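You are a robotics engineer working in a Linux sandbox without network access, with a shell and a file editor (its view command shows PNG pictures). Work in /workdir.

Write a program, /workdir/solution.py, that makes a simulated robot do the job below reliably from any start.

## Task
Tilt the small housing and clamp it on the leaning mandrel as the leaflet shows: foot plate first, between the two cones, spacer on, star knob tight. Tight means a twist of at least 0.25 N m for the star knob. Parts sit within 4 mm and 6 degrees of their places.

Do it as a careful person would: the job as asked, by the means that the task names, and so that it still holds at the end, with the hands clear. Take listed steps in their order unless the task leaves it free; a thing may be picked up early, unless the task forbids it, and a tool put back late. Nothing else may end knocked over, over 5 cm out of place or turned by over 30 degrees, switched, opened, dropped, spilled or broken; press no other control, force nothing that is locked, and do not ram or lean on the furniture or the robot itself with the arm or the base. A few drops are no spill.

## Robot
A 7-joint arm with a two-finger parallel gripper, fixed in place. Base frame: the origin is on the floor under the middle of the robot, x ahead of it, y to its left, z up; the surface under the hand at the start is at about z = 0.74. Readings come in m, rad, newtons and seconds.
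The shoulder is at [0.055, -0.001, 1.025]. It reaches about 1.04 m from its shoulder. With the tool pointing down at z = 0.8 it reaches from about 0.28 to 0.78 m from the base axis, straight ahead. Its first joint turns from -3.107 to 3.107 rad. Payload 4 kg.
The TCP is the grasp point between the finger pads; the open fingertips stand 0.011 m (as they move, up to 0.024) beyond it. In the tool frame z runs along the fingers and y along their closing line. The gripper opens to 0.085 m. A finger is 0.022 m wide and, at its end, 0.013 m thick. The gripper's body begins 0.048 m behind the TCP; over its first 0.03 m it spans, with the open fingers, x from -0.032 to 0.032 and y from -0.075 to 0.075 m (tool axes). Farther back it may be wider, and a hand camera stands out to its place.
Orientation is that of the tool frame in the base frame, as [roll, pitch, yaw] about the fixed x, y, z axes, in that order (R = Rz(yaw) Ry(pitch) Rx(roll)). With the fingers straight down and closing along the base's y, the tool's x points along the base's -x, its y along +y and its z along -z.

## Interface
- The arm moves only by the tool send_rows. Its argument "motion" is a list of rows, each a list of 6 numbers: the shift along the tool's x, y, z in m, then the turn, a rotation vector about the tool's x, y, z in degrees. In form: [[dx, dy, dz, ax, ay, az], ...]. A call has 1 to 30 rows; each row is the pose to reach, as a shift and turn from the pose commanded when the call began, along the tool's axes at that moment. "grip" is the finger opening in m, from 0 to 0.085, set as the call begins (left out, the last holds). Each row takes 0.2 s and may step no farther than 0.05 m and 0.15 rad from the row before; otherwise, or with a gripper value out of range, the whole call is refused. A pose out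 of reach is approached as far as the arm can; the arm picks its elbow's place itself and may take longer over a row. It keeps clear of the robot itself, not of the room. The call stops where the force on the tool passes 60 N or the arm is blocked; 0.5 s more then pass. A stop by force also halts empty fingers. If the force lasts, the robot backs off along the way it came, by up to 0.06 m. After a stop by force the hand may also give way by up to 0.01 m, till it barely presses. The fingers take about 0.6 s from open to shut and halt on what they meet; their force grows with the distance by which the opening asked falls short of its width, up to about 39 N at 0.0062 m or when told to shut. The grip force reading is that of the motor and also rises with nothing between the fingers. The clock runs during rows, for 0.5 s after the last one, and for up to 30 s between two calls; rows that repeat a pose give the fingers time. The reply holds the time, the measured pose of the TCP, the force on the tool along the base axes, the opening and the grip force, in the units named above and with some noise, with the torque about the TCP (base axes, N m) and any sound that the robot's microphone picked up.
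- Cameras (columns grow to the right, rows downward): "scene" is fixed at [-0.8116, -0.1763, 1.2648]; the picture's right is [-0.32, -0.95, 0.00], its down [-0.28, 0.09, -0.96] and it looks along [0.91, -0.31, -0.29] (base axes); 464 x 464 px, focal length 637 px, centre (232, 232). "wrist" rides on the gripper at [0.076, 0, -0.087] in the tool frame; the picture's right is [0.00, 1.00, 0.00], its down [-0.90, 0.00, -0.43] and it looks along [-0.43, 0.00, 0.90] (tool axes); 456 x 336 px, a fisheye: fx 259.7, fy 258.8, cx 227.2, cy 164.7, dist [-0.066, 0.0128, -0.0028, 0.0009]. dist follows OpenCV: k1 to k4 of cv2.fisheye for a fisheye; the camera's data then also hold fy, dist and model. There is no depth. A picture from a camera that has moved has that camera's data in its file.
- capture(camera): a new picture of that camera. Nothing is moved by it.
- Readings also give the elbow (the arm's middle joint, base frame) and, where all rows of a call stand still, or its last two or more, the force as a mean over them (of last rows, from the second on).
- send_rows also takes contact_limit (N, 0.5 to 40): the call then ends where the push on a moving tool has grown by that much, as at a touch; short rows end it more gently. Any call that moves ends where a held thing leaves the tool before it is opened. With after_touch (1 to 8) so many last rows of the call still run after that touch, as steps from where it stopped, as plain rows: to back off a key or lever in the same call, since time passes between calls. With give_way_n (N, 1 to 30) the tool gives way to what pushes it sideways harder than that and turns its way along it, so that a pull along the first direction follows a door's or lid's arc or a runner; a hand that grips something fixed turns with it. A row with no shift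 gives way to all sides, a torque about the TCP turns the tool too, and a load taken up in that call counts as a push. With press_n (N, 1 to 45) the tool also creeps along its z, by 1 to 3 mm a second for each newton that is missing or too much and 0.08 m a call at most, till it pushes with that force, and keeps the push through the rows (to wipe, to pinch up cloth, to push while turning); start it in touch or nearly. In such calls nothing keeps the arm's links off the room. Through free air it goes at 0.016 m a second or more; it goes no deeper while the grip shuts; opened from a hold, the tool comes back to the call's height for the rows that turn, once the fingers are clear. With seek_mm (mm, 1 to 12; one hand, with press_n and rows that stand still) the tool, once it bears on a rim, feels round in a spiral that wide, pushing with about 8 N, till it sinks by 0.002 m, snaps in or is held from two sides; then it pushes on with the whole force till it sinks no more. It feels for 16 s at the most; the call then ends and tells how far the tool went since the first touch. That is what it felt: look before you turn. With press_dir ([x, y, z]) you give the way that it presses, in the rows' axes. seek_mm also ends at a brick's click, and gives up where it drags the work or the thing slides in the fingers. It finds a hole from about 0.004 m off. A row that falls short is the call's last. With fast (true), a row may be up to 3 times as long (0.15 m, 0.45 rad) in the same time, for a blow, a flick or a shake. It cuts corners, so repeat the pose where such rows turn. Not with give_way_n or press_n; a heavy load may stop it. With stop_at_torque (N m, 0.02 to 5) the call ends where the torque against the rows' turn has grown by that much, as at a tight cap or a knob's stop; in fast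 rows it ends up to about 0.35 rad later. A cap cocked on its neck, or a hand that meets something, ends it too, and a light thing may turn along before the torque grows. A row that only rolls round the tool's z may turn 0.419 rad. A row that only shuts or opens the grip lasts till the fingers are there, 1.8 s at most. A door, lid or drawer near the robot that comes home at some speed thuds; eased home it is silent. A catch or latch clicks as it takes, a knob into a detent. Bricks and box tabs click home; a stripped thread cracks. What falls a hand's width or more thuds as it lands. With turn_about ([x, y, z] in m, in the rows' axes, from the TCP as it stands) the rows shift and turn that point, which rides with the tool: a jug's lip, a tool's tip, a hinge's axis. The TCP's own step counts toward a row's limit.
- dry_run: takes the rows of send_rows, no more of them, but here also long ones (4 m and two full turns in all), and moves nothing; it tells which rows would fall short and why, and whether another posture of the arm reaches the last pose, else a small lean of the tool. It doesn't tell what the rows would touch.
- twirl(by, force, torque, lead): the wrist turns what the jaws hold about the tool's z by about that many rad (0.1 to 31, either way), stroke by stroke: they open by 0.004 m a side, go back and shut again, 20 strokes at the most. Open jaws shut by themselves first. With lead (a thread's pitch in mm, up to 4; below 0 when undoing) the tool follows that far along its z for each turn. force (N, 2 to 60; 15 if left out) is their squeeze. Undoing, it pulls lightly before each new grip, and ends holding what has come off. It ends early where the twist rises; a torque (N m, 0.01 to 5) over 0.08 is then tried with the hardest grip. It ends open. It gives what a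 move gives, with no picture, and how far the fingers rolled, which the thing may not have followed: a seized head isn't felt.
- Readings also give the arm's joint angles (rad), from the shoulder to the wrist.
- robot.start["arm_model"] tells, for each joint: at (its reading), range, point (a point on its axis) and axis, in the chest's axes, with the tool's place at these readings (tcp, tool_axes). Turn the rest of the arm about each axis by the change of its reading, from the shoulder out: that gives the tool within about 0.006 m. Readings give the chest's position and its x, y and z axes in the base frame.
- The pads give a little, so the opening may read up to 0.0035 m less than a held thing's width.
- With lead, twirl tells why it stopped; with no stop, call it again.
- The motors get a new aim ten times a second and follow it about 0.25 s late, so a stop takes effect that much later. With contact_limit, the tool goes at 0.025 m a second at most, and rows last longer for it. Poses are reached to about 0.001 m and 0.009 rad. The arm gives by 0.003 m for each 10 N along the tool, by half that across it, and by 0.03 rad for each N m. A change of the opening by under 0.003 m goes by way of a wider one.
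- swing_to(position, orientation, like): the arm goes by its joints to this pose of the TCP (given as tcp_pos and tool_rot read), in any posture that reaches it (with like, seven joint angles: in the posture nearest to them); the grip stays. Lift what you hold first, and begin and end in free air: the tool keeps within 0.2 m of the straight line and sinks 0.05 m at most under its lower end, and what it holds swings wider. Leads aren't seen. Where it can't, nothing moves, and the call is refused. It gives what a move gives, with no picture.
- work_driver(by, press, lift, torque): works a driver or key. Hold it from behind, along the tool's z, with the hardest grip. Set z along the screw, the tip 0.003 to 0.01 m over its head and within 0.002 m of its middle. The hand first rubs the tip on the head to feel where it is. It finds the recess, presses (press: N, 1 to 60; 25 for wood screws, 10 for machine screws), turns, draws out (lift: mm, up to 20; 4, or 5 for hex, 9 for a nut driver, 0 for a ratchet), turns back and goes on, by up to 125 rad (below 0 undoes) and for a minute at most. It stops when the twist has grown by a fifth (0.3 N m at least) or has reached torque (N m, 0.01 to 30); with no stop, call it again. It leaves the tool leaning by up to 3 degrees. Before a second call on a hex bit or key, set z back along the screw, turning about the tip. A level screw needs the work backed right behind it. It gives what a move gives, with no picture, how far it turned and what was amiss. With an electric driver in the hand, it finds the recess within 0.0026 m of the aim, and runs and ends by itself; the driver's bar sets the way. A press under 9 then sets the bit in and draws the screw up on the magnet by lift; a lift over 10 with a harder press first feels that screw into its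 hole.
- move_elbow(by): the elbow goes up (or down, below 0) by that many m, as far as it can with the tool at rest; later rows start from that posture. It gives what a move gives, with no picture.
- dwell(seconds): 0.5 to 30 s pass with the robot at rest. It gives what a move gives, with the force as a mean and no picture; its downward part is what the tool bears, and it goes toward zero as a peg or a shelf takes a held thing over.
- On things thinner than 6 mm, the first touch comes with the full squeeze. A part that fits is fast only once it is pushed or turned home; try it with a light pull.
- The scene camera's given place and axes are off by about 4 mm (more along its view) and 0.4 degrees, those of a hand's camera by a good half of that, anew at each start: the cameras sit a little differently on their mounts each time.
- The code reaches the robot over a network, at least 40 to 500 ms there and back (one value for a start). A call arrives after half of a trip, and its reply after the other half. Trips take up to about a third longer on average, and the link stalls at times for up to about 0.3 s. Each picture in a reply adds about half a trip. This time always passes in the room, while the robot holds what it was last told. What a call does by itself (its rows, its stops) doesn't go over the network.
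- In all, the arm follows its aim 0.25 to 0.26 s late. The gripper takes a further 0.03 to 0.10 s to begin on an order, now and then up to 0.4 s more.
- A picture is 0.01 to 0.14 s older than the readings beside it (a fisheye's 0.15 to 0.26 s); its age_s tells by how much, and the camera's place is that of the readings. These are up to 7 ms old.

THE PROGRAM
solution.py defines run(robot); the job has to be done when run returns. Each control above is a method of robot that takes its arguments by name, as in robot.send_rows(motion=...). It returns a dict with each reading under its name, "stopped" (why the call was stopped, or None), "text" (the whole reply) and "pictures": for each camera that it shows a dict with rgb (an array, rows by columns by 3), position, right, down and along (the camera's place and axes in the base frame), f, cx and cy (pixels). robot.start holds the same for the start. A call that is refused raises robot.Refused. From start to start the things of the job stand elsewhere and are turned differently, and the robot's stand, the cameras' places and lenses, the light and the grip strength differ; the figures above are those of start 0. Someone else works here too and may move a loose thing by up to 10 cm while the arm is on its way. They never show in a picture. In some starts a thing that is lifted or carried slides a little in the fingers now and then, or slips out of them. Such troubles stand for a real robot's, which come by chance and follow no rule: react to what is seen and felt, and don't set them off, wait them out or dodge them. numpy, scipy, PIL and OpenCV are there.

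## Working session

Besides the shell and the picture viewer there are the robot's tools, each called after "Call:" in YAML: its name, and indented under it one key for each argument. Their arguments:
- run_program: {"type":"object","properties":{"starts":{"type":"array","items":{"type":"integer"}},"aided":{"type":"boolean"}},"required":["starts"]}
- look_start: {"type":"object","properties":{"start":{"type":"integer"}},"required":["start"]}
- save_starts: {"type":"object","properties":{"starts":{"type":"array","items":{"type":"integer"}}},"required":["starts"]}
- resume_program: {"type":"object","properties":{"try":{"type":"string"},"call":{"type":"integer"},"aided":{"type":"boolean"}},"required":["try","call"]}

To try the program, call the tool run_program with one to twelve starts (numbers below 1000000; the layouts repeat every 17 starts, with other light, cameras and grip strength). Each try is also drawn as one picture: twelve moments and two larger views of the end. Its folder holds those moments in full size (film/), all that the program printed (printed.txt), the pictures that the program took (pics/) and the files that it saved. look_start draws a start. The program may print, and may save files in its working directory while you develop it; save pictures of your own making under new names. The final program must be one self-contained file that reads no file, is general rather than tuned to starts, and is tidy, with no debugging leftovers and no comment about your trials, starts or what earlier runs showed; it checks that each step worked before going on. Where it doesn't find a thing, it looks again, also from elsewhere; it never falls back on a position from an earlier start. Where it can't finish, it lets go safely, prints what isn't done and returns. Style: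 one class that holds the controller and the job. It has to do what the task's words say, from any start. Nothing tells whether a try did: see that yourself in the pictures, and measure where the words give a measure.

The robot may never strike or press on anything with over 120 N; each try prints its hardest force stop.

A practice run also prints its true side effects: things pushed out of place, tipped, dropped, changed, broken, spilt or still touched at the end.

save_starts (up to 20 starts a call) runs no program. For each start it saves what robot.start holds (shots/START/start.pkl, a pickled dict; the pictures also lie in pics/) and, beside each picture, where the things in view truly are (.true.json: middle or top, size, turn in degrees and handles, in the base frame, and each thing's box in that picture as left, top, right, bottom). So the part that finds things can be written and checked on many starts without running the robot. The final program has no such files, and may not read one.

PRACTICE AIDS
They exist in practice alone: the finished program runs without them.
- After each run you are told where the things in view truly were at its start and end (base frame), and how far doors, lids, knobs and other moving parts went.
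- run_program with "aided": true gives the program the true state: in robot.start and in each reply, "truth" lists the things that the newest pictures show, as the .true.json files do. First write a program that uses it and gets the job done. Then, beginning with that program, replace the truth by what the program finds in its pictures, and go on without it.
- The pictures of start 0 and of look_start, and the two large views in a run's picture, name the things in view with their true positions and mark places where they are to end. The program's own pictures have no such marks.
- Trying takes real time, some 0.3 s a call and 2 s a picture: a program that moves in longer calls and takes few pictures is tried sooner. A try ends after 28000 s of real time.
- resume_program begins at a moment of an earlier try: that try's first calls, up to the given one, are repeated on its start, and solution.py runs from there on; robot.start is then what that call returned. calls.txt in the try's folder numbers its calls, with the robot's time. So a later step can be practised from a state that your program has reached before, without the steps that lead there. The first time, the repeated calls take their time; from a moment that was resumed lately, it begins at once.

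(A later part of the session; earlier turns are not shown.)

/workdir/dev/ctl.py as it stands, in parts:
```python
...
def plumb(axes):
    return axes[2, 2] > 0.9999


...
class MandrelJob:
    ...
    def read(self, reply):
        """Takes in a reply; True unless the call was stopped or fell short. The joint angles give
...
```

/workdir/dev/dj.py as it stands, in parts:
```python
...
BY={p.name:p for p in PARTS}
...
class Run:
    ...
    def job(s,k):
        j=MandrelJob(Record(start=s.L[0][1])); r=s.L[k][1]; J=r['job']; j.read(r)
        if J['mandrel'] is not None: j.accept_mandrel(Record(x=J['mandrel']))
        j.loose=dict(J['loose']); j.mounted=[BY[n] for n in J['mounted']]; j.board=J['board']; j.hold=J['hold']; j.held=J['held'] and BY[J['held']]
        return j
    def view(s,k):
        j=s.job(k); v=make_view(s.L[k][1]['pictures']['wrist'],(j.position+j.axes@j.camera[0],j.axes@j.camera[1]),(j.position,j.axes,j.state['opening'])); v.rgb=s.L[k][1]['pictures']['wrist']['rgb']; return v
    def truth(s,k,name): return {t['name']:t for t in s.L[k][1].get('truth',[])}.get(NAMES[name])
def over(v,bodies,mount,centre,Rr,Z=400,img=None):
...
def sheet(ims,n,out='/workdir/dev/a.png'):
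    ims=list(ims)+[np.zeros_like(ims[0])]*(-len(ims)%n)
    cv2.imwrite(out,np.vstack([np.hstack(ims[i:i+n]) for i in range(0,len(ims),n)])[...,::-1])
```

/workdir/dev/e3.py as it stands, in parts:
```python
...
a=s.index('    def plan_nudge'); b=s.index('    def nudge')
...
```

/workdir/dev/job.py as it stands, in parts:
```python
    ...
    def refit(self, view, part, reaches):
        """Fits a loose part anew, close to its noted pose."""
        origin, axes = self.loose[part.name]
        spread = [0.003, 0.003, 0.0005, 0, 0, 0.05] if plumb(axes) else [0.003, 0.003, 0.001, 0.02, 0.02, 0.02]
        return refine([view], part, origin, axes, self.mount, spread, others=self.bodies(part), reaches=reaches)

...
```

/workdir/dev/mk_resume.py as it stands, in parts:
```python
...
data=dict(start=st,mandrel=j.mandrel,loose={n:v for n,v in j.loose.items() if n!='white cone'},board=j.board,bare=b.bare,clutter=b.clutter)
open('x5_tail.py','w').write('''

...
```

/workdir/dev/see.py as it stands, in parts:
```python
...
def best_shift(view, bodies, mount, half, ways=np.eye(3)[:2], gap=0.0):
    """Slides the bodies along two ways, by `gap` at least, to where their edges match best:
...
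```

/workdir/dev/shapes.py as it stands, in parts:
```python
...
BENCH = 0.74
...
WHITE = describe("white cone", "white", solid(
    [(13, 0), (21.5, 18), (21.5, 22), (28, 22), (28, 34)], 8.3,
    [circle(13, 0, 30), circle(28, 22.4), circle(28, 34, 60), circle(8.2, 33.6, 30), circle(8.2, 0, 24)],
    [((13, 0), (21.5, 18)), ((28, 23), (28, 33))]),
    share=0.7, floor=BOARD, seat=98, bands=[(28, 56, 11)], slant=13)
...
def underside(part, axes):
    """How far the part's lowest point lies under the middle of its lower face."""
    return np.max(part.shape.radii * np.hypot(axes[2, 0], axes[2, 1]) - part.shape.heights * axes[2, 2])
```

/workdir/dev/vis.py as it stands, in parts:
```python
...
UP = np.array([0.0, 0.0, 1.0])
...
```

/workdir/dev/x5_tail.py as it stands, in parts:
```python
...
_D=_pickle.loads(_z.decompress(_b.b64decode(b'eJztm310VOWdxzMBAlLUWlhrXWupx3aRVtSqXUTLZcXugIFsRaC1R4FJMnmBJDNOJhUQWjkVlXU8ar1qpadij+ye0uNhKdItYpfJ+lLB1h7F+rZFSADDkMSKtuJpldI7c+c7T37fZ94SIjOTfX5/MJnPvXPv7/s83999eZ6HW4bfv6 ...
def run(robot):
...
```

View /workdir/dev/a.png

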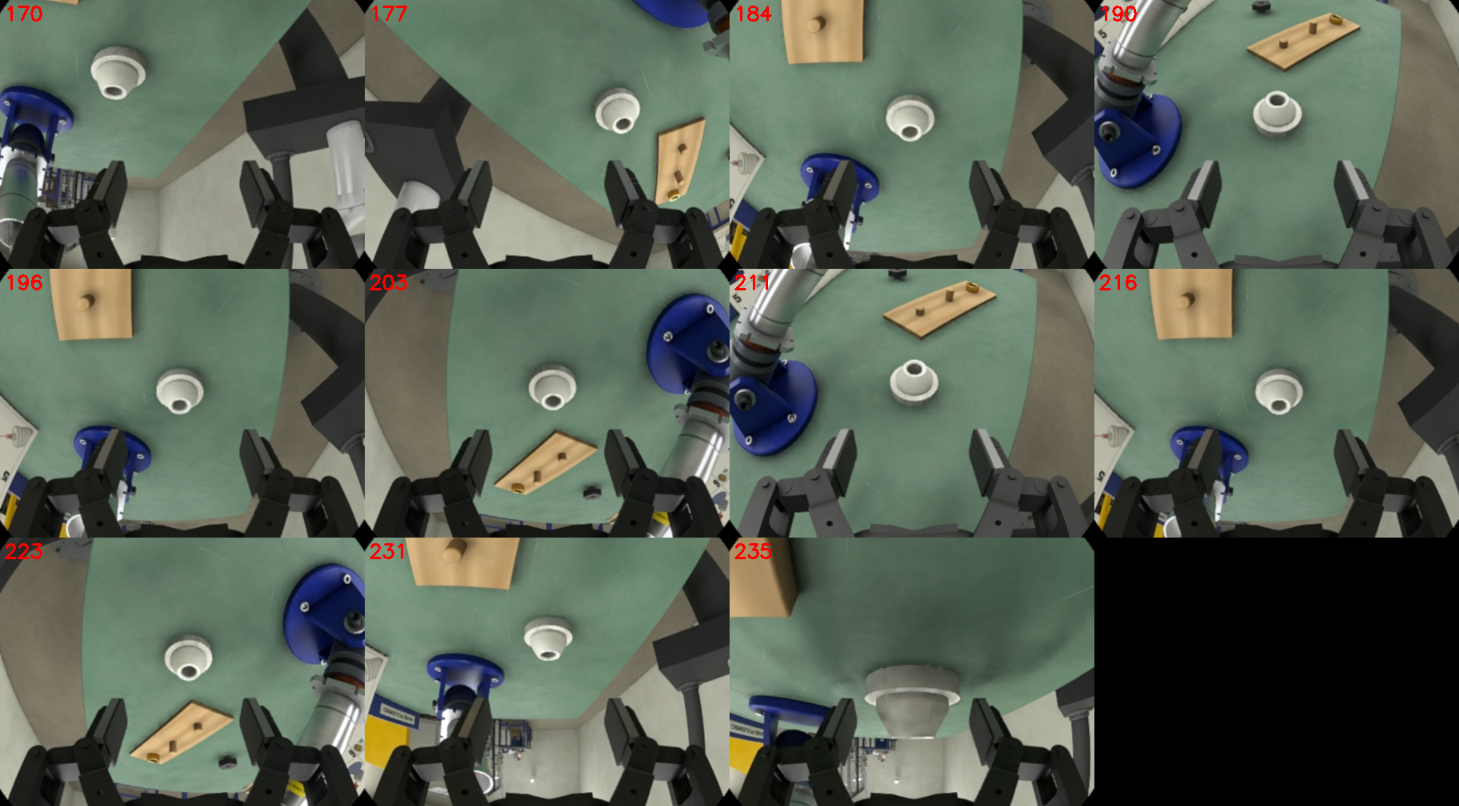

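```bash
cd /workdir/dev; cat dj.py; cat see.py
```

```text
import pickle,json,os,sys
exec(''.join(open(f'/workdir/dev/{f}.py').read() for f in ('vis','see','shapes','find','kin','ctl','job')))
np.set_printoptions(suppress=True,linewidth=170,precision=3)
BY={p.name:p for p in PARTS}
NAMES={'orange cone':'orange cone','housing':'small housing','white cone':'white cone','spacer':'brass spacer','star knob':'star knob'}
class Run:
    def __init__(s,run): s.name=run; s.L=pickle.load(open(f'/workdir/runs/{run}/log.pkl','rb'))
    def find(s,word): return [k for k,(w,r) in enumerate(s.L) if word in w]
    def job(s,k):
        j=MandrelJob(Record(start=s.L[0][1])); r=s.L[k][1]; J=r['job']; j.read(r)
        if J['mandrel'] is not None: j.accept_mandrel(Record(x=J['mandrel']))
        j.loose=dict(J['loose']); j.mounted=[BY[n] for n in J['mounted']]; j.board=J['board']; j.hold=J['hold']; j.held=J['held'] and BY[J['held']]
        return j
    def view(s,k):
        j=s.job(k); v=make_view(s.L[k][1]['pictures']['wrist'],(j.position+j.axes@j.camera[0],j.axes@j.camera[1]),(j.position,j.axes,j.state['opening'])); v.rgb=s.L[k][1]['pictures']['wrist']['rgb']; return v
    def truth(s,k,name): return {t['name']:t for t in s.L[k][1].get('truth',[])}.get(NAMES[name])
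def over(v,bodies,mount,centre,Rr,Z=400,img=None):
    p=project(v,centre,mount).round().astype(int); k=Z/(2*Rr); img=v.rgb if img is None else img
    if img.ndim==2: img=np.dstack([(img*255).astype(np.uint8)]*3)
    B=400; im=cv2.resize(cv2.copyMakeBorder(img,B,B,B,B,0)[p[1]+B-Rr:p[1]+B+Rr,p[0]+B-Rr:p[0]+B+Rr],(Z,Z),interpolation=cv2.INTER_CUBIC).copy()
    eye=camera_pose(v,mount)[0]
    for sh,o,a in bodies:
        l,_=outline(sh,(eye-o)@a)
        for q in (project(v,o+l@a.T,mount)-p+Rr+0.5)*k: cv2.circle(im,(int(q[0]),int(q[1])),1,(255,0,255),-1)
    return im
def sheet(ims,n,out='/workdir/dev/a.png'):
    ims=list(ims)+[np.zeros_like(ims[0])]*(-len(ims)%n)
    cv2.imwrite(out,np.vstack([np.hstack(ims[i:i+n]) for i in range(0,len(ims),n)])[...,::-1])


# ---------------------------------------------------------------------- pictures

def picture_pose(picture):
    axes = np.column_stack([picture[k] for k in ("right", "down", "along")])
    return np.array(picture["position"], float), Rotation.from_matrix(axes).as_matrix()


def make_view(picture, pose, hand=None):
    """A picture with its camera, colour classes and edge maps. `hand` is (TCP, axes, opening)
    for the wrist camera, whose picture shows the fingers."""
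    rgb = picture["rgb"].astype(np.float32)
    view = Record(position=pose[0], axes=pose[1], dist=picture.get("dist"),
                  focal=np.array([picture["f"], picture.get("fy", picture["f"])]),
                  centre=np.array([picture["cx"], picture["cy"]]),
                  image=cv2.GaussianBlur(rgb, (0, 0), 0.6), free=np.zeros(rgb.shape[:2], np.float32))
    view.free[3:-3, 3:-3] = 1
    if hand is not None:
        tcp, axes, opening = hand
        rows, columns = np.indices(rgb.shape[:2])
        view.free[np.hypot(columns - view.centre[0], rows - view.centre[1]) > 0.97 * view.focal[0]] = 0
        corners = np.array([(x, y, z) for x in (-1, 0, 1) for y in (-1, 0, 1) for z in (-1, 0, 1)])
        for centre, half in finger_boxes(opening):
            pixels = project(view, tcp + (centre + corners * half) @ axes.T, NO_ERROR)
            hull = cv2.convexHull(pixels.round().astype(np.int32))
            cv2.fillConvexPoly(view.free, hull, 0)
            cv2.polylines(view.free, [hull], True, 0, 7)
    bench = bench_colour(view)
    view.classes = colour_classes(view, bench)
    view.image = sharpen(view.image * float(np.clip(150 / bench[1], 0.8, 1.6)))
    view.edges = edge_maps(view.image) * view.free[..., None]
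    return view


def sharpen(image):
    """Makes up for a soft lens, by how much steeper the strongest edges are than in a blurred copy."""
    def slopes(picture):
        return np.hypot(*np.gradient(picture.mean(axis=2)))

    soft = cv2.GaussianBlur(image, (0, 0), 1.9)
    fine, coarse = slopes(image), slopes(soft)
    ridges = (coarse > np.percentile(coarse, 97)) & (fine >= 0.9 * cv2.dilate(fine, np.ones((3, 3))))
    steepness = np.median(fine[ridges] / coarse[ridges]) if ridges.any() else 2.4
    return image + (image - soft) * float(np.clip((2.4 - steepness) / max(steepness - 1, 0.1), 0, 1.2))


def bench_colour(view):
    spots = grid(np.array([0, 0, BENCH]), 1.0, 0.015)
    pixels = project(view, spots[np.hypot(spots[:, 0], spots[:, 1]) > 0.3], NO_ERROR)
    seen = sample(view.image, pixels[sample(view.free, pixels) > 0.99]) + 1
    if len(seen) < 50:
        seen = view.image[::4, ::4].reshape(-1, 3) + 1
    green = 2 * seen[:, 1] / (seen[:, 0] + seen[:, 2]) * (seen[:, 1] > seen[:, 2]) * (seen[:, 1] > 40)
    return np.median(seen[green >= np.percentile(green, 70)], axis=0)


def colour_classes(view, bench):
    """How much each pixel looks like each material, with the green bench as the colour reference."""
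    r, g, b = np.moveaxis((view.image + 4) / (bench + 4) * np.float32([0.81, 1, 0.85]), 2, 0)
    red, blue = np.log(r / g), np.log(b / g)
    grey = ramp(np.hypot(red, blue), 0.19, 0.10)
    classes = {
        "blue": ramp(blue, 0.3, 0.55),
        "orange": ramp(red, 0.32, 0.48) * ramp(blue, -0.15, -0.3),
        "white": grey * ramp(g, 0.95, 1.2),
        "black": ramp(g, 0.9, 0.7) * ramp(np.abs(red), 0.17, 0.1) * ramp(np.abs(blue), 0.35, 0.25),
        "brass": ramp(-blue - 1.5 * red, 0.1, 0.25) * ramp(red, -0.05, 0.03),
        "green": ramp(np.hypot(red + 0.21, blue + 0.17), 0.19, 0.11),
        "wood": ramp(np.hypot(red - 0.15, blue + 0.33), 0.24, 0.16) * ramp(g, 0.6, 0.8),
    }
    classes["ground"] = np.maximum(classes["green"], classes["wood"])
    classes["steel"] = 1 - np.max([classes[name] for name in ("ground", "blue", "orange")], axis=0)
    return {name: (value * view.free).astype(np.float32) for name, value in classes.items()}


def edge_maps(image):
    """For eight directions, how clearly an edge with that normal lies at or next to each pixel."""
    gx, gy = cv2.Sobel(image, cv2.CV_32F, 1, 0) / 8, cv2.Sobel(image, cv2.CV_32F, 0, 1) / 8
    slopes = [np.linalg.norm(gx * np.cos(a) + gy * np.sin(a), axis=2) for a in np.arange(8) * np.pi / 8]
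    maps = [ramp(slopes[k] - 2 * slopes[k - 4], 2, 12).astype(np.float32) for k in range(8)]
    return np.dstack([cv2.GaussianBlur(cv2.dilate(m, np.ones((2, 2))), (0, 0), 0.9) for m in maps])


def grid(centre, half, step):
    offsets = np.arange(-half, half + step / 2, step)
    return centre + np.stack(np.meshgrid(offsets, offsets, [0.0], indexing="ij"), axis=-1).reshape(-1, 3)


def plan_of(view, image, centre, half, step, mount):
    """An image of this view, redrawn as a plan of the level of `centre`; with each cell's place."""
    spots = grid(centre, half, step)
    spots = spots.reshape(round(len(spots) ** 0.5), -1, 3)
    return sample(image, project(view, spots, mount)), spots


def patches(mask, least, bridge):
    """The corners (row, column) of each patch that has at least so many cells once gaps are bridged."""
    mask = cv2.morphologyEx(mask.astype(np.uint8), cv2.MORPH_OPEN, np.ones((3, 3), np.uint8))
    mask = cv2.morphologyEx(mask, cv2.MORPH_CLOSE, np.ones((bridge, bridge), np.uint8))
    contours = cv2.findContours(mask, cv2.RETR_EXTERNAL, cv2.CHAIN_APPROX_SIMPLE)[0]
    return [cv2.convexHull(contour) for contour in contours if cv2.contourArea(contour) >= least]


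def filled(mask, least, bridge):
    hulls = np.zeros(mask.shape, np.uint8)
    for corners in patches(mask, least, bridge):
        cv2.fillConvexPoly(hulls, corners, 1)
    return hulls


def uncovered(view, bodies, mount):
    """The pixels that show none of the bodies."""
    mask = np.ones(view.free.shape, np.float32)
    for shape, origin, axes in bodies:
        rings = [project(view, origin + circle(r / MM + 2, h / MM, 16)[0] @ axes.T, mount)
                 for r, h in zip(shape.radii, shape.heights)]
        for pair in zip(rings, rings[1:]):
            cv2.fillConvexPoly(mask, cv2.convexHull(np.vstack(pair).round().astype(np.int32)), 0)
    return mask


def survey(view, bodies, mount):
    """Plans of the bench in 1 cm cells: where the view shows it bare, how far it extends, and
    where the leaflet stands over it."""
    open_view = uncovered(view, bodies, mount)
    image = np.dstack([view.classes["green"], view.classes["white"] * open_view])
    plan, spots = plan_of(view, image, UP * BENCH, 1.0, 0.01, mount)
    bare = plan[..., 0] > 0.5
    leaflet = filled((plan[..., 1] > 0.5) & (np.hypot(spots[..., 0], spots[..., 1]) > 0.5), 130, 3)
    return Record(spots=spots, bare=bare, extent=filled(bare, 200, 9), leaflet=leaflet, open_view=open_view)


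def blobs(view, colour, centre, half, size, mount, others=()):
    """Places on the level of `centre` where a colour is densest over a patch of this size, on the
    bench and apart from the other bodies: (strength, place), the strongest first."""
    bench = survey(view, others, mount)
    shown = view.classes[colour] * bench.open_view
    plan, spots = plan_of(view, shown, centre, half + size, size / 5, mount)
    allowed = cv2.erode(bench.extent, np.ones((3, 3), np.uint8)) & ~bench.leaflet
    plan = cv2.GaussianBlur(plan * sample(allowed.astype(np.float32), (spots[..., 1::-1] + 1) / 0.01), (0, 0), 2.0)
    within = (np.abs(spots - centre).max(axis=2) <= half) & (np.hypot(spots[..., 0], spots[..., 1]) < 1.0)
    peaks = (plan == cv2.dilate(plan, np.ones((7, 7)))) & (plan > 0.03) & within
    if not peaks.any():
        return []
    ring = project(view, spots[peaks][:, None] + circle(1.3 * size / MM, 0, 16)[0], mount)
    ground, alike = (sample(image, ring).mean(axis=1) for image in (view.classes["ground"], shown))
    strength = plan[peaks] * ramp(ground, 0.05, 0.4) * (1 - 0.7 * ramp(alike, 0.05, 0.3))
    return [(strength[k], spots[peaks][k]) for k in np.argsort(-strength) if strength[k] > 0.03]


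def best_shift(view, bodies, mount, half, ways=np.eye(3)[:2], gap=0.0):
    """Slides the bodies along two ways, by `gap` at least, to where their edges match best:
    (score, shift)."""
    eye = camera_pose(view, mount)[0]
    points, tangents = [], []
    for shape, origin, axes in bodies:
        local, along = outline(shape, (eye - origin) @ axes)
        points.append(origin + local @ axes.T)
        tangents.append(along @ axes.T)
    stride = 1 + sum(map(len, points)) // 120
    points, tangents = np.vstack(points)[::stride], np.vstack(tangents)[::stride]
    pixels = project(view, points, mount)
    along = project(view, points + 0.1 * MM * tangents, mount) - pixels
    bins = np.round(np.arctan2(-along[:, 0], along[:, 1]) * 8 / np.pi).astype(int) % 8
    flow = np.stack([project(view, points + MM * way, mount) - pixels for way in ways]) / MM
    shifts = grid(np.zeros(3), half, max(half / 50, 1.5 / np.linalg.norm(flow, axis=2).mean(axis=1).max()))[:, :2]
    shifts = shifts[np.linalg.norm(shifts, axis=1) >= gap]
    moved = np.round(pixels + np.tensordot(shifts, flow, 1)).astype(int)
    moved = np.clip(moved, 0, np.array(view.free.shape[::-1]) - 1)
    scores = view.edges[moved[..., 1], moved[..., 0], bins].mean(axis=1)
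    return scores.max(), shifts[scores.argmax()] @ ways
```

```bash
cd /workdir/dev; cat find.py
```

```text
# ---------------------------------------------------------------------- finding the mandrel and the parts

def fit_mandrel(views, x, reaches=(5, 3, 2, 1.5, 1.5)):
    """Fits the mandrel (x[:8]) together with the wrist camera's mounting error (x[8:])."""
    usual = np.array([x[0], x[1], BENCH + ROOT_HEIGHT, x[3], LEAN, 0, 0, 0, *NO_ERROR])
    spread = [0.01, 0.01, 0.0006, 0.1, 0.001] + [0.0005] * 3 + [0.0012] * 3 + [0.0025] * 3
    return fit(lambda v: (mandrel_bodies(v), v[8:]), x, spread, views, reaches, usual=usual)


def match_mandrel(view, foot, headings, half):
    """Rough parameters of the mandrel for each heading, with their scores, the best first."""
    found = []
    for heading in headings:
        x = np.array([*(foot + 0.0345 * level(heading))[:2], BENCH + ROOT_HEIGHT, heading, LEAN, 0, 0, 0, *NO_ERROR])
        score, shift = best_shift(view, mandrel_bodies(x), NO_ERROR, half)
        x[:3] += shift
        found.append((score, x))
    return sorted(found, key=lambda pair: -pair[0])


def spot_mandrel(view):
    """The best match for the mandrel in one view: (score, parameters)."""
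    seeds = blobs(view, "blue", UP * (BENCH + 0.02), 1.0, 0.1, NO_ERROR)[:2]
    found = [match_mandrel(view, seed, np.radians(np.arange(0, 360, 6)), 0.045)[0] for _, seed in seeds]
    return max(found, key=lambda pair: pair[0], default=(0.0, None))


def place_mandrel(views, rough):
    """The best of several fits around a rough match."""
    foot, headings = mandrel_bodies(rough)[1][1], rough[3] + np.radians(np.arange(-12, 13, 2))
    starts = [x for view in views for _, x in match_mandrel(view, foot, headings, 0.03)[:4]]
    return max((fit_mandrel(views, x) for x in starts), key=lambda result: result.support)


def colour_share(view, part, origin, axes, mount):
    """How much more of the part's colour lies inside its outline than around it."""
    shape = part.shape
    rim = np.vstack([circle(r / MM, h / MM, 12)[0] for r, h in zip(shape.radii, shape.heights)])
    hull = cv2.convexHull(project(view, origin + rim @ axes.T, mount).astype(np.float32))[:, 0]
    corners = np.vstack([hull, (hull + np.roll(hull, 1, 0)) / 2])
    middle = (hull.min(axis=0) + hull.max(axis=0)) / 2
    shares = []
    for scales in ((0.3, 0.5, 0.65, 0.8), (1.25, 1.45)):
        pixels = middle + np.multiply.outer(scales, corners - middle)
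        shares.append(sample(view.classes[part.colour], pixels).sum() / (sample(view.free, pixels).sum() + 3))
    return shares[0] - shares[1]


def refine(views, part, origin, axes, mount, spread, ways=np.eye(3), others=(), reaches=(4, 3, 2, 1.5, 1.5)):
    """Fits a part's pose near the given one. `spread` limits its shifts along and turns about `ways`."""
    pivot = origin + axes[:, 2] * part.band.height

    def place(x):
        turned = turn(ways @ x[3:])
        return [(part.shape, pivot + turned @ (origin - pivot) + ways @ x[:3], turned @ axes)], mount

    result = fit(place, np.zeros(6), np.maximum(spread, 1e-5), views, reaches, others)
    _, result.origin, result.axes = place(result.x)[0][0]
    shown = result.count / sum(len(outline(part.shape, (view.position - origin) @ axes)[0]) for view in views)
    result.share = np.mean([colour_share(view, part, result.origin, result.axes, mount) for view in views])
    result.support *= ramp(shown, 0.1, 0.45)
    result.merit = result.support * ramp(result.share, 0, part.share)
    return result


def attitudes(part):
    """Ways that a part may lie, about twenty degrees apart."""
    rolls = np.arange(2 if part.sides else 1) * np.pi / max(part.sides, 1)
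    for tilt in np.radians([0, 25, 50, 72, 95, 115, 145, 180][:5 if part is SPACER else 8]):
        count = 1 + int((35 if part is HOUSING else 17) * np.sin(tilt))
        for azimuth in np.linspace(0, 2 * np.pi, count, endpoint=False):
            for roll in rolls if 0 < tilt < 3 or not part.sides else np.arange(4) * np.pi / 2 / part.sides:
                yield turn(UP * azimuth) @ turn([0, tilt, 0]) @ turn(UP * roll)


def find_pose(views, part, centre, half, mount, others):
    """The best match for a part that lies in any way near a place on the bench."""
    starts = []
    for axes in attitudes(part):
        middle = np.array([*centre[:2], BENCH + 0.003 + (axes[:, 2] * part.height / 2)[2] + underside(part, axes)])
        score, normal, target = 0.0, 1e-2 * np.eye(3), 1e-2 * middle
        for view in views:
            match, shift = best_shift(view, [(part.shape, middle - axes[:, 2] * part.height / 2, axes)], mount, half)
            ray = unit(middle + shift - camera_pose(view, mount)[0])
            across = np.eye(3) - np.outer(ray, ray)
            score, normal, target = score + match, normal + across, target + across @ (middle + shift)
        starts.append((score, np.linalg.solve(normal, target) - axes[:, 2] * part.height / 2, axes))
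    starts = [start[1:] for start in sorted(starts, key=lambda start: -start[0])[:12]]
    matches = []
    for _ in range(3):
        for origin, axes in starts:
            match = refine(views, part, origin, axes, mount, [0.005] * 3 + [0.2] * 3, others=others,
                           reaches=(6, 4, 3, 2, 1.5, 1.5))
            gap = match.origin[2] - underside(part, match.axes) - BENCH
            match.merit *= np.interp(gap, [-0.012, -0.004, 0.02, 0.045], [0.7, 1, 1, 0.7])
            matches.append(match)
        best = max(matches, key=lambda match: match.merit)
        middle = best.origin + best.axes[:, 2] * part.height / 2
        nudged = best.axes @ turn(np.vstack([np.eye(3), -np.eye(3), [np.pi / 0.17, 0, 0]]) * [0.17, 0.17, 0.3])
        starts = [(middle - axes[:, 2] * part.height / 2, axes) for axes in nudged]
    return max(matches, key=lambda match: match.merit)


def at_rest(part, origin, axes):
    """A fitted pose, made plumb where the part stands flat on the bench or on the board."""
    middle = origin + axes[:, 2] * part.height / 2
    if part is SPACER and axes[2, 2] < 0:
        axes = axes * [1, -1, -1]
    floor = min((BENCH, BOARD), key=lambda z: abs(middle[2] - part.height / 2 - z))
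    if axes[2, 2] > 0.997 and abs(middle[2] - part.height / 2 - floor) < 0.004:
        return np.array([*middle[:2], floor]), frame(UP, axes[:, 0])
    if not part.sides and abs(axes[2, 2]) < 0.999:
        axes = frame(axes[:, 2], UP)
    return middle - axes[:, 2] * part.height / 2, axes


def spot_standing(view, part, centre, half, mount, others):
    """Matches for a part that stands on the level of `centre` within `half` of it, the best first."""
    found = []
    for height in (0.8, 0.0) if part is HOUSING else (0.7,):
        seeds = blobs(view, part.colour, centre + UP * height * part.height, half, 2 * part.radius, mount, others)
        for _, seed in seeds[:3]:
            tries = []
            for yaw in np.arange(4 if part.sides else 1) * np.pi / 2 / max(part.sides, 1):
                origin, axes = np.array([*seed[:2], centre[2]]), turn(UP * yaw)
                score, shift = best_shift(view, [(part.shape, origin, axes)], mount, 0.008 + part.height / 3)
                tries.append((score, origin + shift, axes))
            _, origin, axes = max(tries, key=lambda t: t[0])
            found.append(refine([view], part, origin, axes, mount, [0.005, 0.005, 0.001, 0, 0, 0.2], others=others))
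    return sorted(found, key=lambda match: -match.merit)


def spot_board(view, mount):
    """The pose of the peg board if the view shows the whole of it, or None."""
    plan, spots = plan_of(view, view.classes["wood"] * ramp(view.image[..., 0], 90, 110), UP * BOARD, 0.9, 0.003, mount)
    for corners in patches(plan > 0.5, 1500, 13):
        box = cv2.boxPoints(cv2.minAreaRect(corners))[:, ::-1] * 0.003 + spots[0, 0, :2]
        across, along = sorted((box[1] - box[0], box[2] - box[1]), key=np.linalg.norm)
        if np.abs([np.linalg.norm(along), np.linalg.norm(across)] - 2 * BOARD_HALF).max() < 0.014:
            return np.array([*box.mean(axis=0), BOARD]), frame(UP, np.array([*along, 0]))
    return None
```

```bash
cd /workdir/dev; cat > w1.py <<'E'
from dj import *
R=Run('028_start500007')
ims=[]
for k,(w,r) in enumerate(R.L):
    if k==0: continue
    print(k,w,list(r['job']['loose']))
    if w.startswith('fetch') and 'white cone' in r['job']['loose']:
        j=R.job(k); v=R.view(k); o,a=j.loose['white cone']
        m=j.refit(v,WHITE,(5,3,2,1.5,1.5))
        print('   ',o,a[:,2],'->',m.origin,m.support,m.share,m.merit,m.count)
        c=o+a[:,2]*0.017
        ims+= [over(v,[(WHITE.shape,o,a)],j.mount,c,50),over(v,[(WHITE.shape,m.origin,m.axes)],j.mount,c,50),over(v,[],j.mount,c,50,img=v.classes['white'])]
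sheet(ims,3)
E
python3 w1.py
```

```text
1 fetch/_run_code/_run_module_as_main ['spacer', 'star knob', 'white cone']Traceback (most recent call last):
  File "/workdir/dev/w1.py", line 8, in <module>
    j=R.job(k); v=R.view(k); o,a=j.loose['white cone']
  File "/workdir/dev/dj.py", line 10, in job
    j=MandrelJob(Record(start=s.L[0][1])); r=s.L[k][1]; J=r['job']; j.read(r)
  File "<string>", line 780, in __init__
KeyError: 'wrist'
```

View /workdir/dev/a.png

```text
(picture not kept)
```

```bash
cd /workdir/dev; cat > w1.py <<'E'
from dj import *
import pickle as _pickle
src=open('x5_tail.py').read(); exec(src[:src.index('def run')])
R=Run('028_start500007'); R.L[0]=('start',_D['start'])
ims=[]
for k,(w,r) in enumerate(R.L):
    if k==0: continue
    print(k,w,list(r['job']['loose']))
    if w.startswith('fetch') and 'white cone' in r['job']['loose'] and k>1:
        j=R.job(k); v=R.view(k); o,a=j.loose['white cone']
        m=j.refit(v,WHITE,(5,3,2,1.5,1.5))
        print('   ',o,a[:,2],'->',m.origin,m.support,m.share,m.merit,m.count)
        c=o+a[:,2]*0.017
        ims+= [over(v,[(WHITE.shape,o,a)],j.mount,c,50),over(v,[(WHITE.shape,m.origin,m.axes)],j.mount,c,50),over(v,[],j.mount,c,50,img=v.classes['white'])]
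sheet(ims,3)
E
python3 w1.py; cat vis.py
```

```text
1 fetch/_run_code/_run_module_as_main ['spacer', 'star knob', 'white cone']
2 look_at/examine/locate/fetch ['spacer', 'star knob']
3 look_at/examine/locate/fetch ['spacer', 'star knob']
4 fetch/_run_code/_run_module_as_main ['spacer', 'star knob', 'white cone']
    [0.408 0.282 0.777] [ 0.01   0.005 -1.   ] -> [0.409 0.282 0.778] 0.4101635813713074 0.67134947 0.3933758659329385 134
5 look_at/examine/locate/fetch ['spacer', 'star knob']
6 look_at/examine/locate/fetch ['spacer', 'star knob']
7 fetch/_run_code/_run_module_as_main ['spacer', 'star knob', 'white cone']
    [0.408 0.282 0.777] [-0.018 -0.007 -1.   ] -> [0.41  0.281 0.777] 0.40773534774780273 0.68826044 0.40089730789722466 134
8 look_at/examine/locate/fetch ['spacer', 'star knob']
9 look_at/examine/locate/fetch ['spacer', 'star knob']
10 fetch/_run_code/_run_module_as_main ['spacer', 'star knob', 'white cone']
    [0.408 0.282 0.777] [-0.006 -0.009 -1.   ] -> [0.409 0.283 0.777] 0.7260005474090576 0.67123866 0.696170907417013 131
11 take/fetch ['spacer', 'star knob', 'white cone']
"""Clamps the small housing on the leaning mandrel as the leaflet shows: orange cone, housing with its
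foot plate first, white cone, spacer, star knob.

Things are found by their colour and measured by fitting their outlines to the edges in the wrist
camera's pictures. Each part is seen to sit in its place before the next is fetched. A part that has
been moved or has fallen is looked for, stood up if need be, and taken again.
"""
from contextlib import suppress
from itertools import product
from types import SimpleNamespace as Record

import cv2
import numpy as np
from scipy.spatial.transform import Rotation

MM = 1e-3
UP = np.array([0.0, 0.0, 1.0])


# ---------------------------------------------------------------------- geometry and edge fitting

def unit(v):
    v = np.asarray(v, float)
    return v / np.linalg.norm(v, axis=-1, keepdims=True)


def ramp(value, low, high):
    return np.clip((value - low) / (high - low), 0, 1)


def turn(vector):
    return Rotation.from_rotvec(vector).as_matrix()


def rotvec(matrix):
    return Rotation.from_matrix(matrix).as_rotvec()


def level(angle):
    return np.array([np.cos(angle), np.sin(angle), 0.0])


def frame(z, towards):
    """Axes with the given z, and x as near to `towards` as it can be."""
    z = unit(z)
    x = unit(towards - z * np.dot(towards, z))
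    return np.column_stack([x, np.cross(z, x), z])


def loop(xy, height):
    """Points and tangents of a closed level curve (given in mm)."""
    points = np.column_stack([xy, np.full(len(xy), height)]) * MM
    return points, unit(np.roll(points, -1, 0) - np.roll(points, 1, 0))


def circle(radius, height, count=40):
    a = np.linspace(0, 2 * np.pi, count, endpoint=False)
    return loop(radius * np.column_stack([np.cos(a), np.sin(a)]), height)


def solid(profile, bore, curves, walls):
    """A turned body: outer profile (radius, height), bore radius, its sharp edges and
    the stretches of wall whose silhouette can be seen, all in mm."""
    profile = np.array(profile, float) * MM
    flank = []
    for (r0, h0), (r1, h1) in walls:
        count = max(2, int(abs(h1 - h0) / 3))
        for t in (np.arange(count) + 0.5) / count:
            flank.append([(r0 + t * (r1 - r0)) * MM, (h0 + t * (h1 - h0)) * MM, (r1 - r0) / (h1 - h0)])
    return Record(radii=profile[:, 0], heights=profile[:, 1] + 1e-7 * np.arange(len(profile)), bore=bore * MM,
                  points=np.vstack([c[0] for c in curves]), tangents=np.vstack([c[1] for c in curves]),
                  flank=np.array(flank).reshape(-1, 3))


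def hidden_by(shape, points, eye):
    """Which points the shape hides from the eye; all in the shape's own frame."""
    ray = unit(eye - points)
    middle = UP * (shape.heights[0] + shape.heights[-1]) / 2
    size = np.hypot(shape.radii.max(), (shape.heights[-1] - shape.heights[0]) / 2)
    nearest = np.sum((middle - points) * ray, axis=1)
    first, last = np.maximum(nearest - size, 0), np.maximum(nearest + size, 0)
    steps = first[:, None] + (last - first)[:, None] * np.linspace(0.08, 1, 40) ** 1.6
    q = points[:, None] + ray[:, None] * steps[..., None]
    r, h, skin = np.hypot(q[..., 0], q[..., 1]), q[..., 2], 0.25 * MM
    outer = np.minimum(np.interp(h - skin, shape.heights, shape.radii, 0, 0),
                       np.interp(h + skin, shape.heights, shape.radii, 0, 0))
    return ((r < outer - skin) & (r > shape.bore + skin)).any(axis=1)


def outline(shape, eye):
    """Visible edge points of a shape with their tangents, in its own frame."""
    r, h, slope = shape.flank.T
    cosine = (r + slope * (eye[2] - h)) / max(np.hypot(eye[0], eye[1]), 1e-6)
    seen = np.abs(cosine) < 0.9
    points, tangents = [shape.points], [shape.tangents]
    for side in (-1, 1):
        a = np.arctan2(eye[1], eye[0]) + side * np.arccos(cosine[seen])
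        out = np.column_stack([np.cos(a), np.sin(a), np.zeros(len(a))])
        points.append(out * r[seen, None] + UP * h[seen, None])
        tangents.append(unit(out * slope[seen, None] + UP))
    points, tangents = np.vstack(points), np.vstack(tangents)
    keep = ~hidden_by(shape, points, eye)
    return points[keep], tangents[keep]


def camera_pose(view, mount):
    return view.position + view.axes @ mount[:3], view.axes @ turn(mount[3:])


def project(view, points, mount):
    position, axes = camera_pose(view, mount)
    c = (points - position) @ axes
    r = np.hypot(c[..., 0], c[..., 1]) + 1e-12
    angle = np.arctan2(r, c[..., 2])
    if view.dist is None:
        reach = np.tan(np.minimum(angle, 1.5))
    else:
        reach = angle * np.polyval([*view.dist[::-1], 1.0], np.minimum(angle, 1.5) ** 2)
    return view.centre + view.focal * c[..., :2] * (reach / r)[..., None]


def sample(image, pixels):
    """Bilinear look-up; zero outside the picture."""
    flat = pixels.reshape(-1, 2).astype(np.float32)
    count = len(flat)
    flat = np.vstack([flat, np.zeros((-count % 512 or 512, 2), np.float32)]).reshape(-1, 512, 2)
    values = cv2.remap(image, flat, None, cv2.INTER_LINEAR)
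    return values.reshape(-1, *image.shape[2:])[:count].reshape(*pixels.shape[:-1], *image.shape[2:])


def nearest_edges(view, pixels, normals, reach):
    """Offset (px) along each normal to the likeliest edge, and how far to trust it."""
    offsets = np.arange(-np.ceil(reach) - 1.5, np.ceil(reach) + 1.6, 0.5)
    line = pixels[:, None] + normals[:, None] * offsets[:, None]
    along = normals[:, None, ::-1] * [1.2, -1.2]
    colour = sum(sample(view.image, line + k * along) for k in (-1, 0, 1)) / 3
    slope = np.linalg.norm(colour[:, 2:] - colour[:, :-2], axis=2)
    offsets = offsets[1:-1]
    peak = (slope[:, 1:-1] >= slope[:, :-2]) & (slope[:, 1:-1] > slope[:, 2:])
    merit = peak * np.sqrt(slope[:, 1:-1]) * np.exp(-0.5 * (offsets[1:-1] / (0.7 * reach)) ** 2)
    k, rows = merit.argmax(axis=1) + 1, np.arange(len(pixels))
    before, top, after = slope[rows, k - 1], slope[rows, k], slope[rows, k + 1]
    shift = offsets[k] + 0.25 * (before - after) / np.minimum(before - 2 * top + after, -1e-6)
    trust = np.clip((top - 3) / 12, 0, 1) * (merit.max(axis=1) > 0)
    return np.clip(shift, -reach - 2, reach + 2), trust


def match(view, bodies, mount, reach, others=()):
    """Pairs the visible edge points of the bodies (shape, origin, axes) with edges of the picture."""
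    eye = camera_pose(view, mount)[0]
    pairs = []
    for index, (shape, origin, axes) in enumerate(bodies):
        local, tangents = outline(shape, (eye - origin) @ axes)
        points = origin + local @ axes.T
        pixels = project(view, points, mount)
        along = project(view, points + 0.1 * MM * tangents @ axes.T, mount) - pixels
        keep = sample(view.free, pixels) > 0.99
        for other, at, turned in [*bodies[:index], *bodies[index + 1:], *others]:
            keep &= ~hidden_by(other, (points - at) @ turned, (eye - at) @ turned)
        if keep.any():
            normals = unit(along[keep] + 1e-12)[:, ::-1] * [1, -1]
            shift, trust = nearest_edges(view, pixels[keep], normals, reach)
            pairs.append(Record(view=view, body=index, local=local[keep], normals=normals, trust=trust,
                                pixels=pixels[keep] + normals * shift[:, None]))
    return pairs


def fit(place, start, spread, views, reaches, others=(), usual=0.0):
    """Fits parameters to the edges in the views. place(x) gives the bodies and the camera's
    mounting error; `spread` is how far each parameter may be from `usual`."""
    start, spread = np.array(start, float), np.array(spread, float)
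    x = start.copy()

    def misses(values):
        bodies, mount = place(values)
        return np.concatenate([np.sum(p.normals * (project(
            p.view, bodies[p.body][1] + p.local @ bodies[p.body][2].T, mount) - p.pixels), axis=1) for p in pairs])

    for reach in reaches:
        pairs = [p for view in views for p in match(view, *place(x), reach, others)]
        if not pairs:
            return Record(x=start, support=0.0, count=0)
        trust = np.concatenate([p.trust for p in pairs])
        miss = misses(x)
        jacobian = np.column_stack([(misses(x + 1e-3 * step) - miss) / 1e-3 for step in np.diag(spread)])
        step = np.zeros(len(x))
        for _ in range(6):
            weight = trust / (1 + ((miss + jacobian @ step) / (0.3 * reach)) ** 2) ** 2
            normal = jacobian.T @ (jacobian * weight[:, None]) + np.eye(len(x))
            step = -np.linalg.solve(normal, jacobian.T @ (weight * miss) + (x - usual) / spread)
        x = x + step * spread
    support = float(np.mean(trust * (np.abs(misses(x)) < 1.0)))
    return Record(x=x, support=support, count=len(trust))
```

View /workdir/dev/a.png

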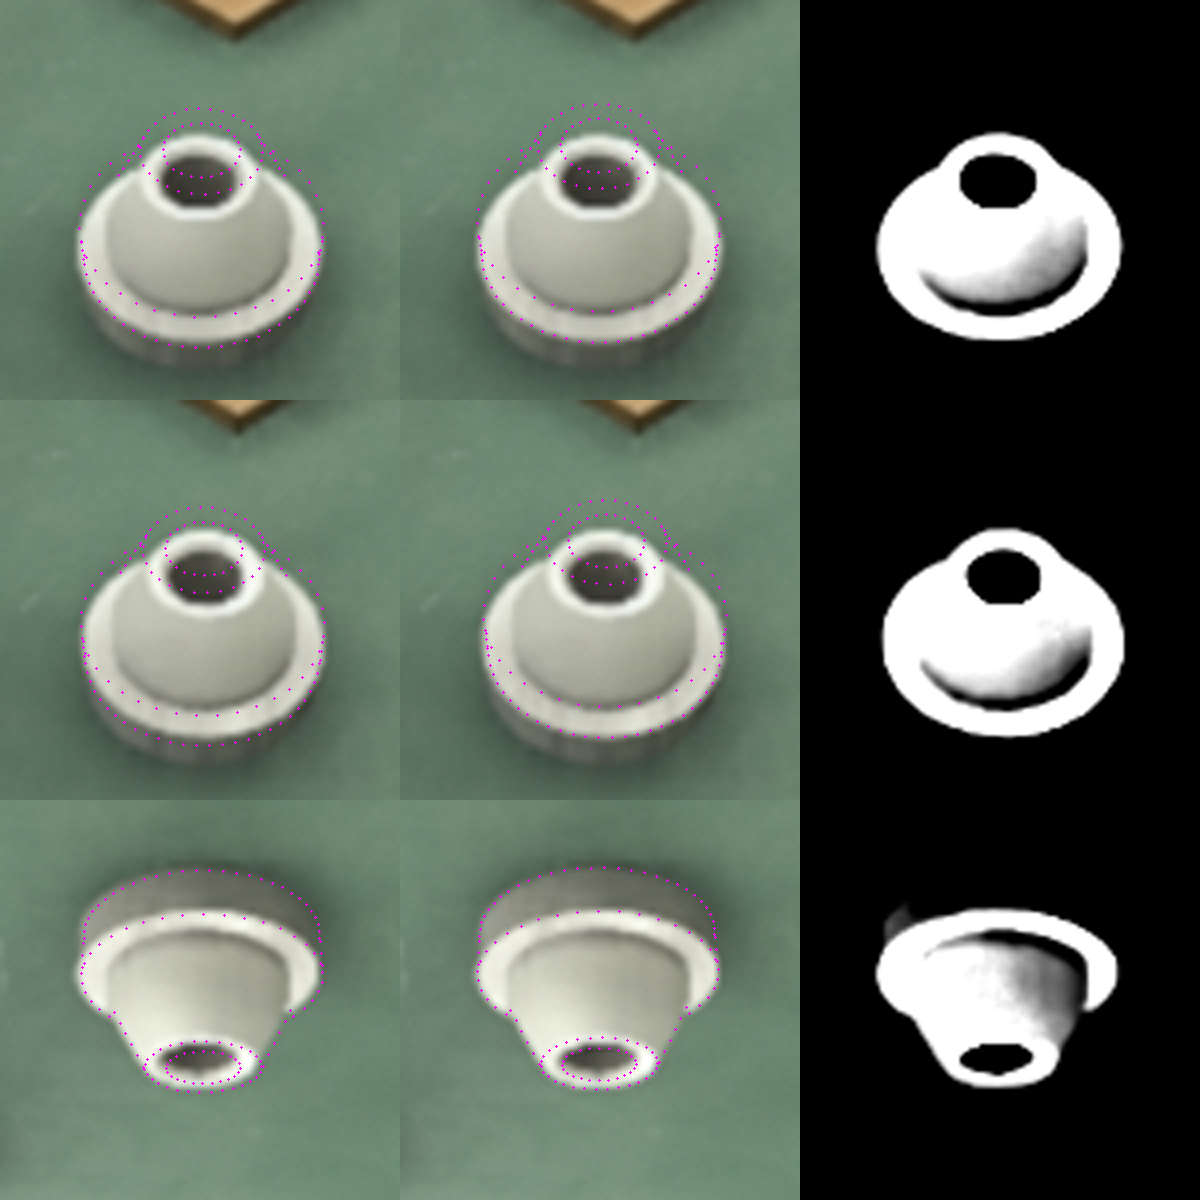

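```bash
cd /workdir/dev; cat > w2.py <<'E'
from dj import *
import glob,pickle as _pickle
src=open('x5_tail.py').read(); exec(src[:src.index('def run')])
from multiprocessing import Pool
def one(run):
    out=[]
    try: R=Run(run)
    except Exception as e: return out
    if run.startswith('028'): R.L[0]=('start',_D['start'])
    if 'wrist' not in R.L[0][1].get('pictures',{}): return out
    for k,(w,r) in enumerate(R.L):
        if k==0 or not w.startswith('fetch') or not r.get('job'): continue
        for name,(o,a) in r['job']['loose'].items():
            if plumb(a): continue
            try: j=R.job(k); v=R.view(k)
            except Exception as e: continue
            p=BY[name]
            if np.linalg.norm(o-j.position)>0.25: continue
            m=j.refit(v,p,(5,3,2,1.5,1.5))
            gap=o[2]-underside(p,a)-BENCH
            fl=min((0,0.009),key=lambda z:abs(gap-z)); o1=o-UP*(gap-fl)*(abs(gap-fl)<0.0045)
            s=best_shift(v,[(p.shape,o1,a)],j.mount,0.01)[1]
            j.loose[name]=(o1,a); m1=j.refit(v,p,(5,3,2,1.5,1.5))
            j.loose[name]=(o1+s,a); m2=j.refit(v,p,(5,3,2,1.5,1.5))
            t=R.truth(k,name); e=lambda m:'' if t is None else ((m.origin+m.axes[:,2]*p.height/2-t['centre'])*1e3).round(1)
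            out.append('%s %d %s tilt %.0f gap %.1f | %.2f %s | %.2f %s | sh %.1f %.2f %s'%(run[:3]+run[9:],k,name[:5],np.degrees(np.arccos(a[2,2])),gap*1e3,m.merit,e(m),m1.merit,e(m1),np.linalg.norm(s)*1e3,m2.merit,e(m2)))
    return out
runs=sorted(os.path.basename(os.path.dirname(f)) for f in glob.glob('/workdir/runs/0*/log.pkl'))
runs=[r for r in runs if int(r[:3])>=17]
with Pool(4) as P:
    for o in P.map(one,runs):
        for l in o: print(l)
E
nproc; time python3 w2.py
```

```text
2
0170 26 star  tilt 48 gap 1.4 | 0.75 [-0.8  1.6  1.5] | 0.86 [-0.7  1.7 -0. ] | sh 1.9 0.85 [-0.7  1.7 -0. ]
0170 30 star  tilt 91 gap 1.1 | 0.75 [-0.7  1.2 -0.9] | 0.76 [-1.1  1.6 -1.7] | sh 2.0 0.75 [-1.1  1.6 -1.8]
0170 42 star  tilt 45 gap 0.3 | 0.80 [-0.6  0.2  0.3] | 0.80 [-0.7  0.3  0.2] | sh 0.8 0.80 [-0.7  0.3  0.1]
0170 51 star  tilt 180 gap 0.7 | 0.61 [-1.1  0.9  0.6] | 0.62 [-1.2  0.1  0.1] | sh 2.5 0.63 [-1.2 -0.5 -0.1]
01811 18 white tilt 55 gap 0.4 | 0.93 [-0.1 -0.6  0.6] | 0.94 [-0.1 -0.5  0.3] | sh 1.2 0.94 [-0.1 -0.5  0.3]
0187 26 white tilt 178 gap 0.4 | 0.79 [-0.1  1.1  0.6] | 0.81 [-0.5  1.3  0.2] | sh 1.1 0.82 [-0.6  1.4  0.1]
0187 27 white tilt 179 gap -0.7 | 0.87 [-1.1  0.5 -1. ] | 0.84 [-0.8  0.3 -0.6] | sh 2.5 0.84 [-0.6  0.2 -0.4]
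0187 32 white tilt 54 gap -0.2 | 0.96 [-1.5  0.7 -0.1] | 0.96 [-1.5  0.7  0.1] | sh 0.8 0.96 [-1.5  0.7  0.1]
0187 49 space tilt 90 gap 8.8 | 0.72 [-0.2  1.1 -0.5] | 0.72 [-0.1  1.  -0.3] | sh 1.3 0.71 [-0.2  1.  -0.4]
01917 18 housi tilt 95 gap -2.0 | 0.78 [-1.6 -0.  -1.5] | 0.78 [-1.1  0.3 -0.8] | sh 1.2 0.78 [-1.1  0.3 -0.8]
01919 10 orang tilt 12 gap 1.7 | 0.95 [0.8 0.8 1.2] | 0.95 [0.  0.9 0.4] | sh 2.1 0.95 [-0.1  0.9  0.3]
01919 23 housi tilt 95 gap 2.0 | 0.63 [-0.2  2.   1.7] | 0.61 [-0.5  2.   0.5] | sh 0.1 0.61 [-0.5  2.   0.5]
01920 18 housi tilt 95 gap -0.5 | 0.82 [ 0.  -0.6  0.9] | 0.82 [ 0.  -0.6  1.1] | sh 1.4 0.82 [ 0.  -0.6  1.1]
01920 22 housi tilt 95 gap -0.1 | 0.70 [-1.9  0.8 -0.4] | 0.70 [-1.9  0.8 -0.4] | sh 1.1 0.61 [-0.3 -1.   0.2]
01922 33 housi tilt 27 gap 17.6 | 0.17 [158.9 169.1  52. ] | 0.17 [158.9 169.1  52. ] | sh 6.9 0.28 [155.3 174.3  52.1]
01922 47 housi tilt 95 gap -1.5 | 0.58 [ 0.4 -0.3 -1.2] | 0.58 [ 0.1 -0.2 -0.9] | sh 0.9 0.58 [ 0.  -0.2 -0.9]
01929 42 star  tilt 179 gap -0.7 | 0.74 [-1.1  1.6 -0.9] | 0.70 [0.2 0.7 0. ] | sh 2.1 0.72 [-0.3  1.  -0.3]
01929 47 star  tilt 91 gap 0.8 | 0.84 [-0.2 -0.3 -1.4] | 0.84 [-0.  -0.7 -1.8] | sh 2.0 0.84 [ 0.  -0.8 -1.9]
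02039 16 housi tilt 96 gap -0.3 | 0.68 [ 0.2 -0.5 -0.4] | 0.68 [ 0.1 -0.4 -0.2] | sh 1.3 0.67 [ 0.1 -0.4 -0.3]
02039 25 housi tilt 95 gap -0.7 | 0.73 [-1.5 -1.1 -1.1] | 0.72 [-1.5 -1.1 -0.7] | sh 2.4 0.72 [-1.5 -1.2 -0.7]
022101 18 white tilt 53 gap -0.6 | 0.83  | 0.83  | sh 2.7 0.82 
022102 19 white tilt 178 gap -0.5 | 0.77  | 0.77  | sh 1.8 0.77 
022102 23 white tilt 54 gap 0.8 | 0.86  | 0.86  | sh 3.4 0.86 
023113 34 star  tilt 42 gap -1.0 | 0.76  | 0.76  | sh 1.2 0.76 
023113 38 star  tilt 42 gap -0.4 | 0.84  | 0.84  | sh 2.4 0.82 
023115 28 star  tilt 45 gap -1.5 | 0.85  | 0.85  | sh 0.1 0.86 
023115 35 star  tilt 179 gap -1.9 | 0.66  | 0.60  | sh 0.0 0.60 
023115 36 star  tilt 179 gap -2.4 | 0.80  | 0.77  | sh 3.2 0.78 
023115 41 star  tilt 91 gap -1.6 | 0.71  | 0.71  | sh 1.9 0.70 
023118 22 housi tilt 95 gap -0.3 | 0.73  | 0.74  | sh 1.8 0.74 
023118 31 housi tilt 95 gap -1.0 | 0.71  | 0.72  | sh 2.1 0.66 
02470004 35 star  tilt 180 gap 0.4 | 0.80  | 0.83  | sh 2.6 0.83 
02470004 40 star  tilt 92 gap 1.7 | 0.80  | 0.79  | sh 3.3 0.80 
02470004 49 star  tilt 92 gap 0.6 | 0.79  | 0.79  | sh 1.1 0.79 
02470005 18 white tilt 54 gap 0.5 | 0.90  | 0.89  | sh 2.0 0.89 
02470005 30 star  tilt 44 gap 0.5 | 0.88  | 0.88  | sh 1.1 0.88 
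02470009 26 star  tilt 44 gap -0.6 | 0.76  | 0.75  | sh 1.5 0.75 
02580001 18 orang tilt 102 gap 0.3 | 0.87  | 0.89  | sh 1.2 0.89 
02580001 27 orang tilt 103 gap -1.7 | 0.80  | 0.77  | sh 1.0 0.79 
02580001 56 star  tilt 44 gap -2.3 | 0.91  | 0.91  | sh 0.7 0.90 
02580006 21 white tilt 54 gap 0.7 | 0.97  | 0.97  | sh 1.8 0.97 
02580006 25 white tilt 55 gap -0.2 | 0.83  | 0.82  | sh 0.5 0.83 
02580008 27 star  tilt 179 gap -2.9 | 0.90  | 0.77  | sh 1.5 0.77 
02580008 32 star  tilt 90 gap 0.6 | 0.70  | 0.70  | sh 2.3 0.70 
02580008 37 star  tilt 50 gap -1.5 | 0.69  | 0.66  | sh 1.0 0.67 
028500007 1 white tilt 180 gap -0.0 | 0.00  | 0.00  | sh 2.6 0.00 
028500007 4 white tilt 179 gap 3.1 | 0.39  | 0.33  | sh 4.6 0.73 
028500007 7 white tilt 179 gap 2.6 | 0.40  | 0.74  | sh 4.6 0.74 
028500007 10 white tilt 179 gap 3.1 | 0.70  | 0.80  | sh 4.8 0.80 
real	0m6.454s
user	0m9.677s
sys	0m1.957s
```

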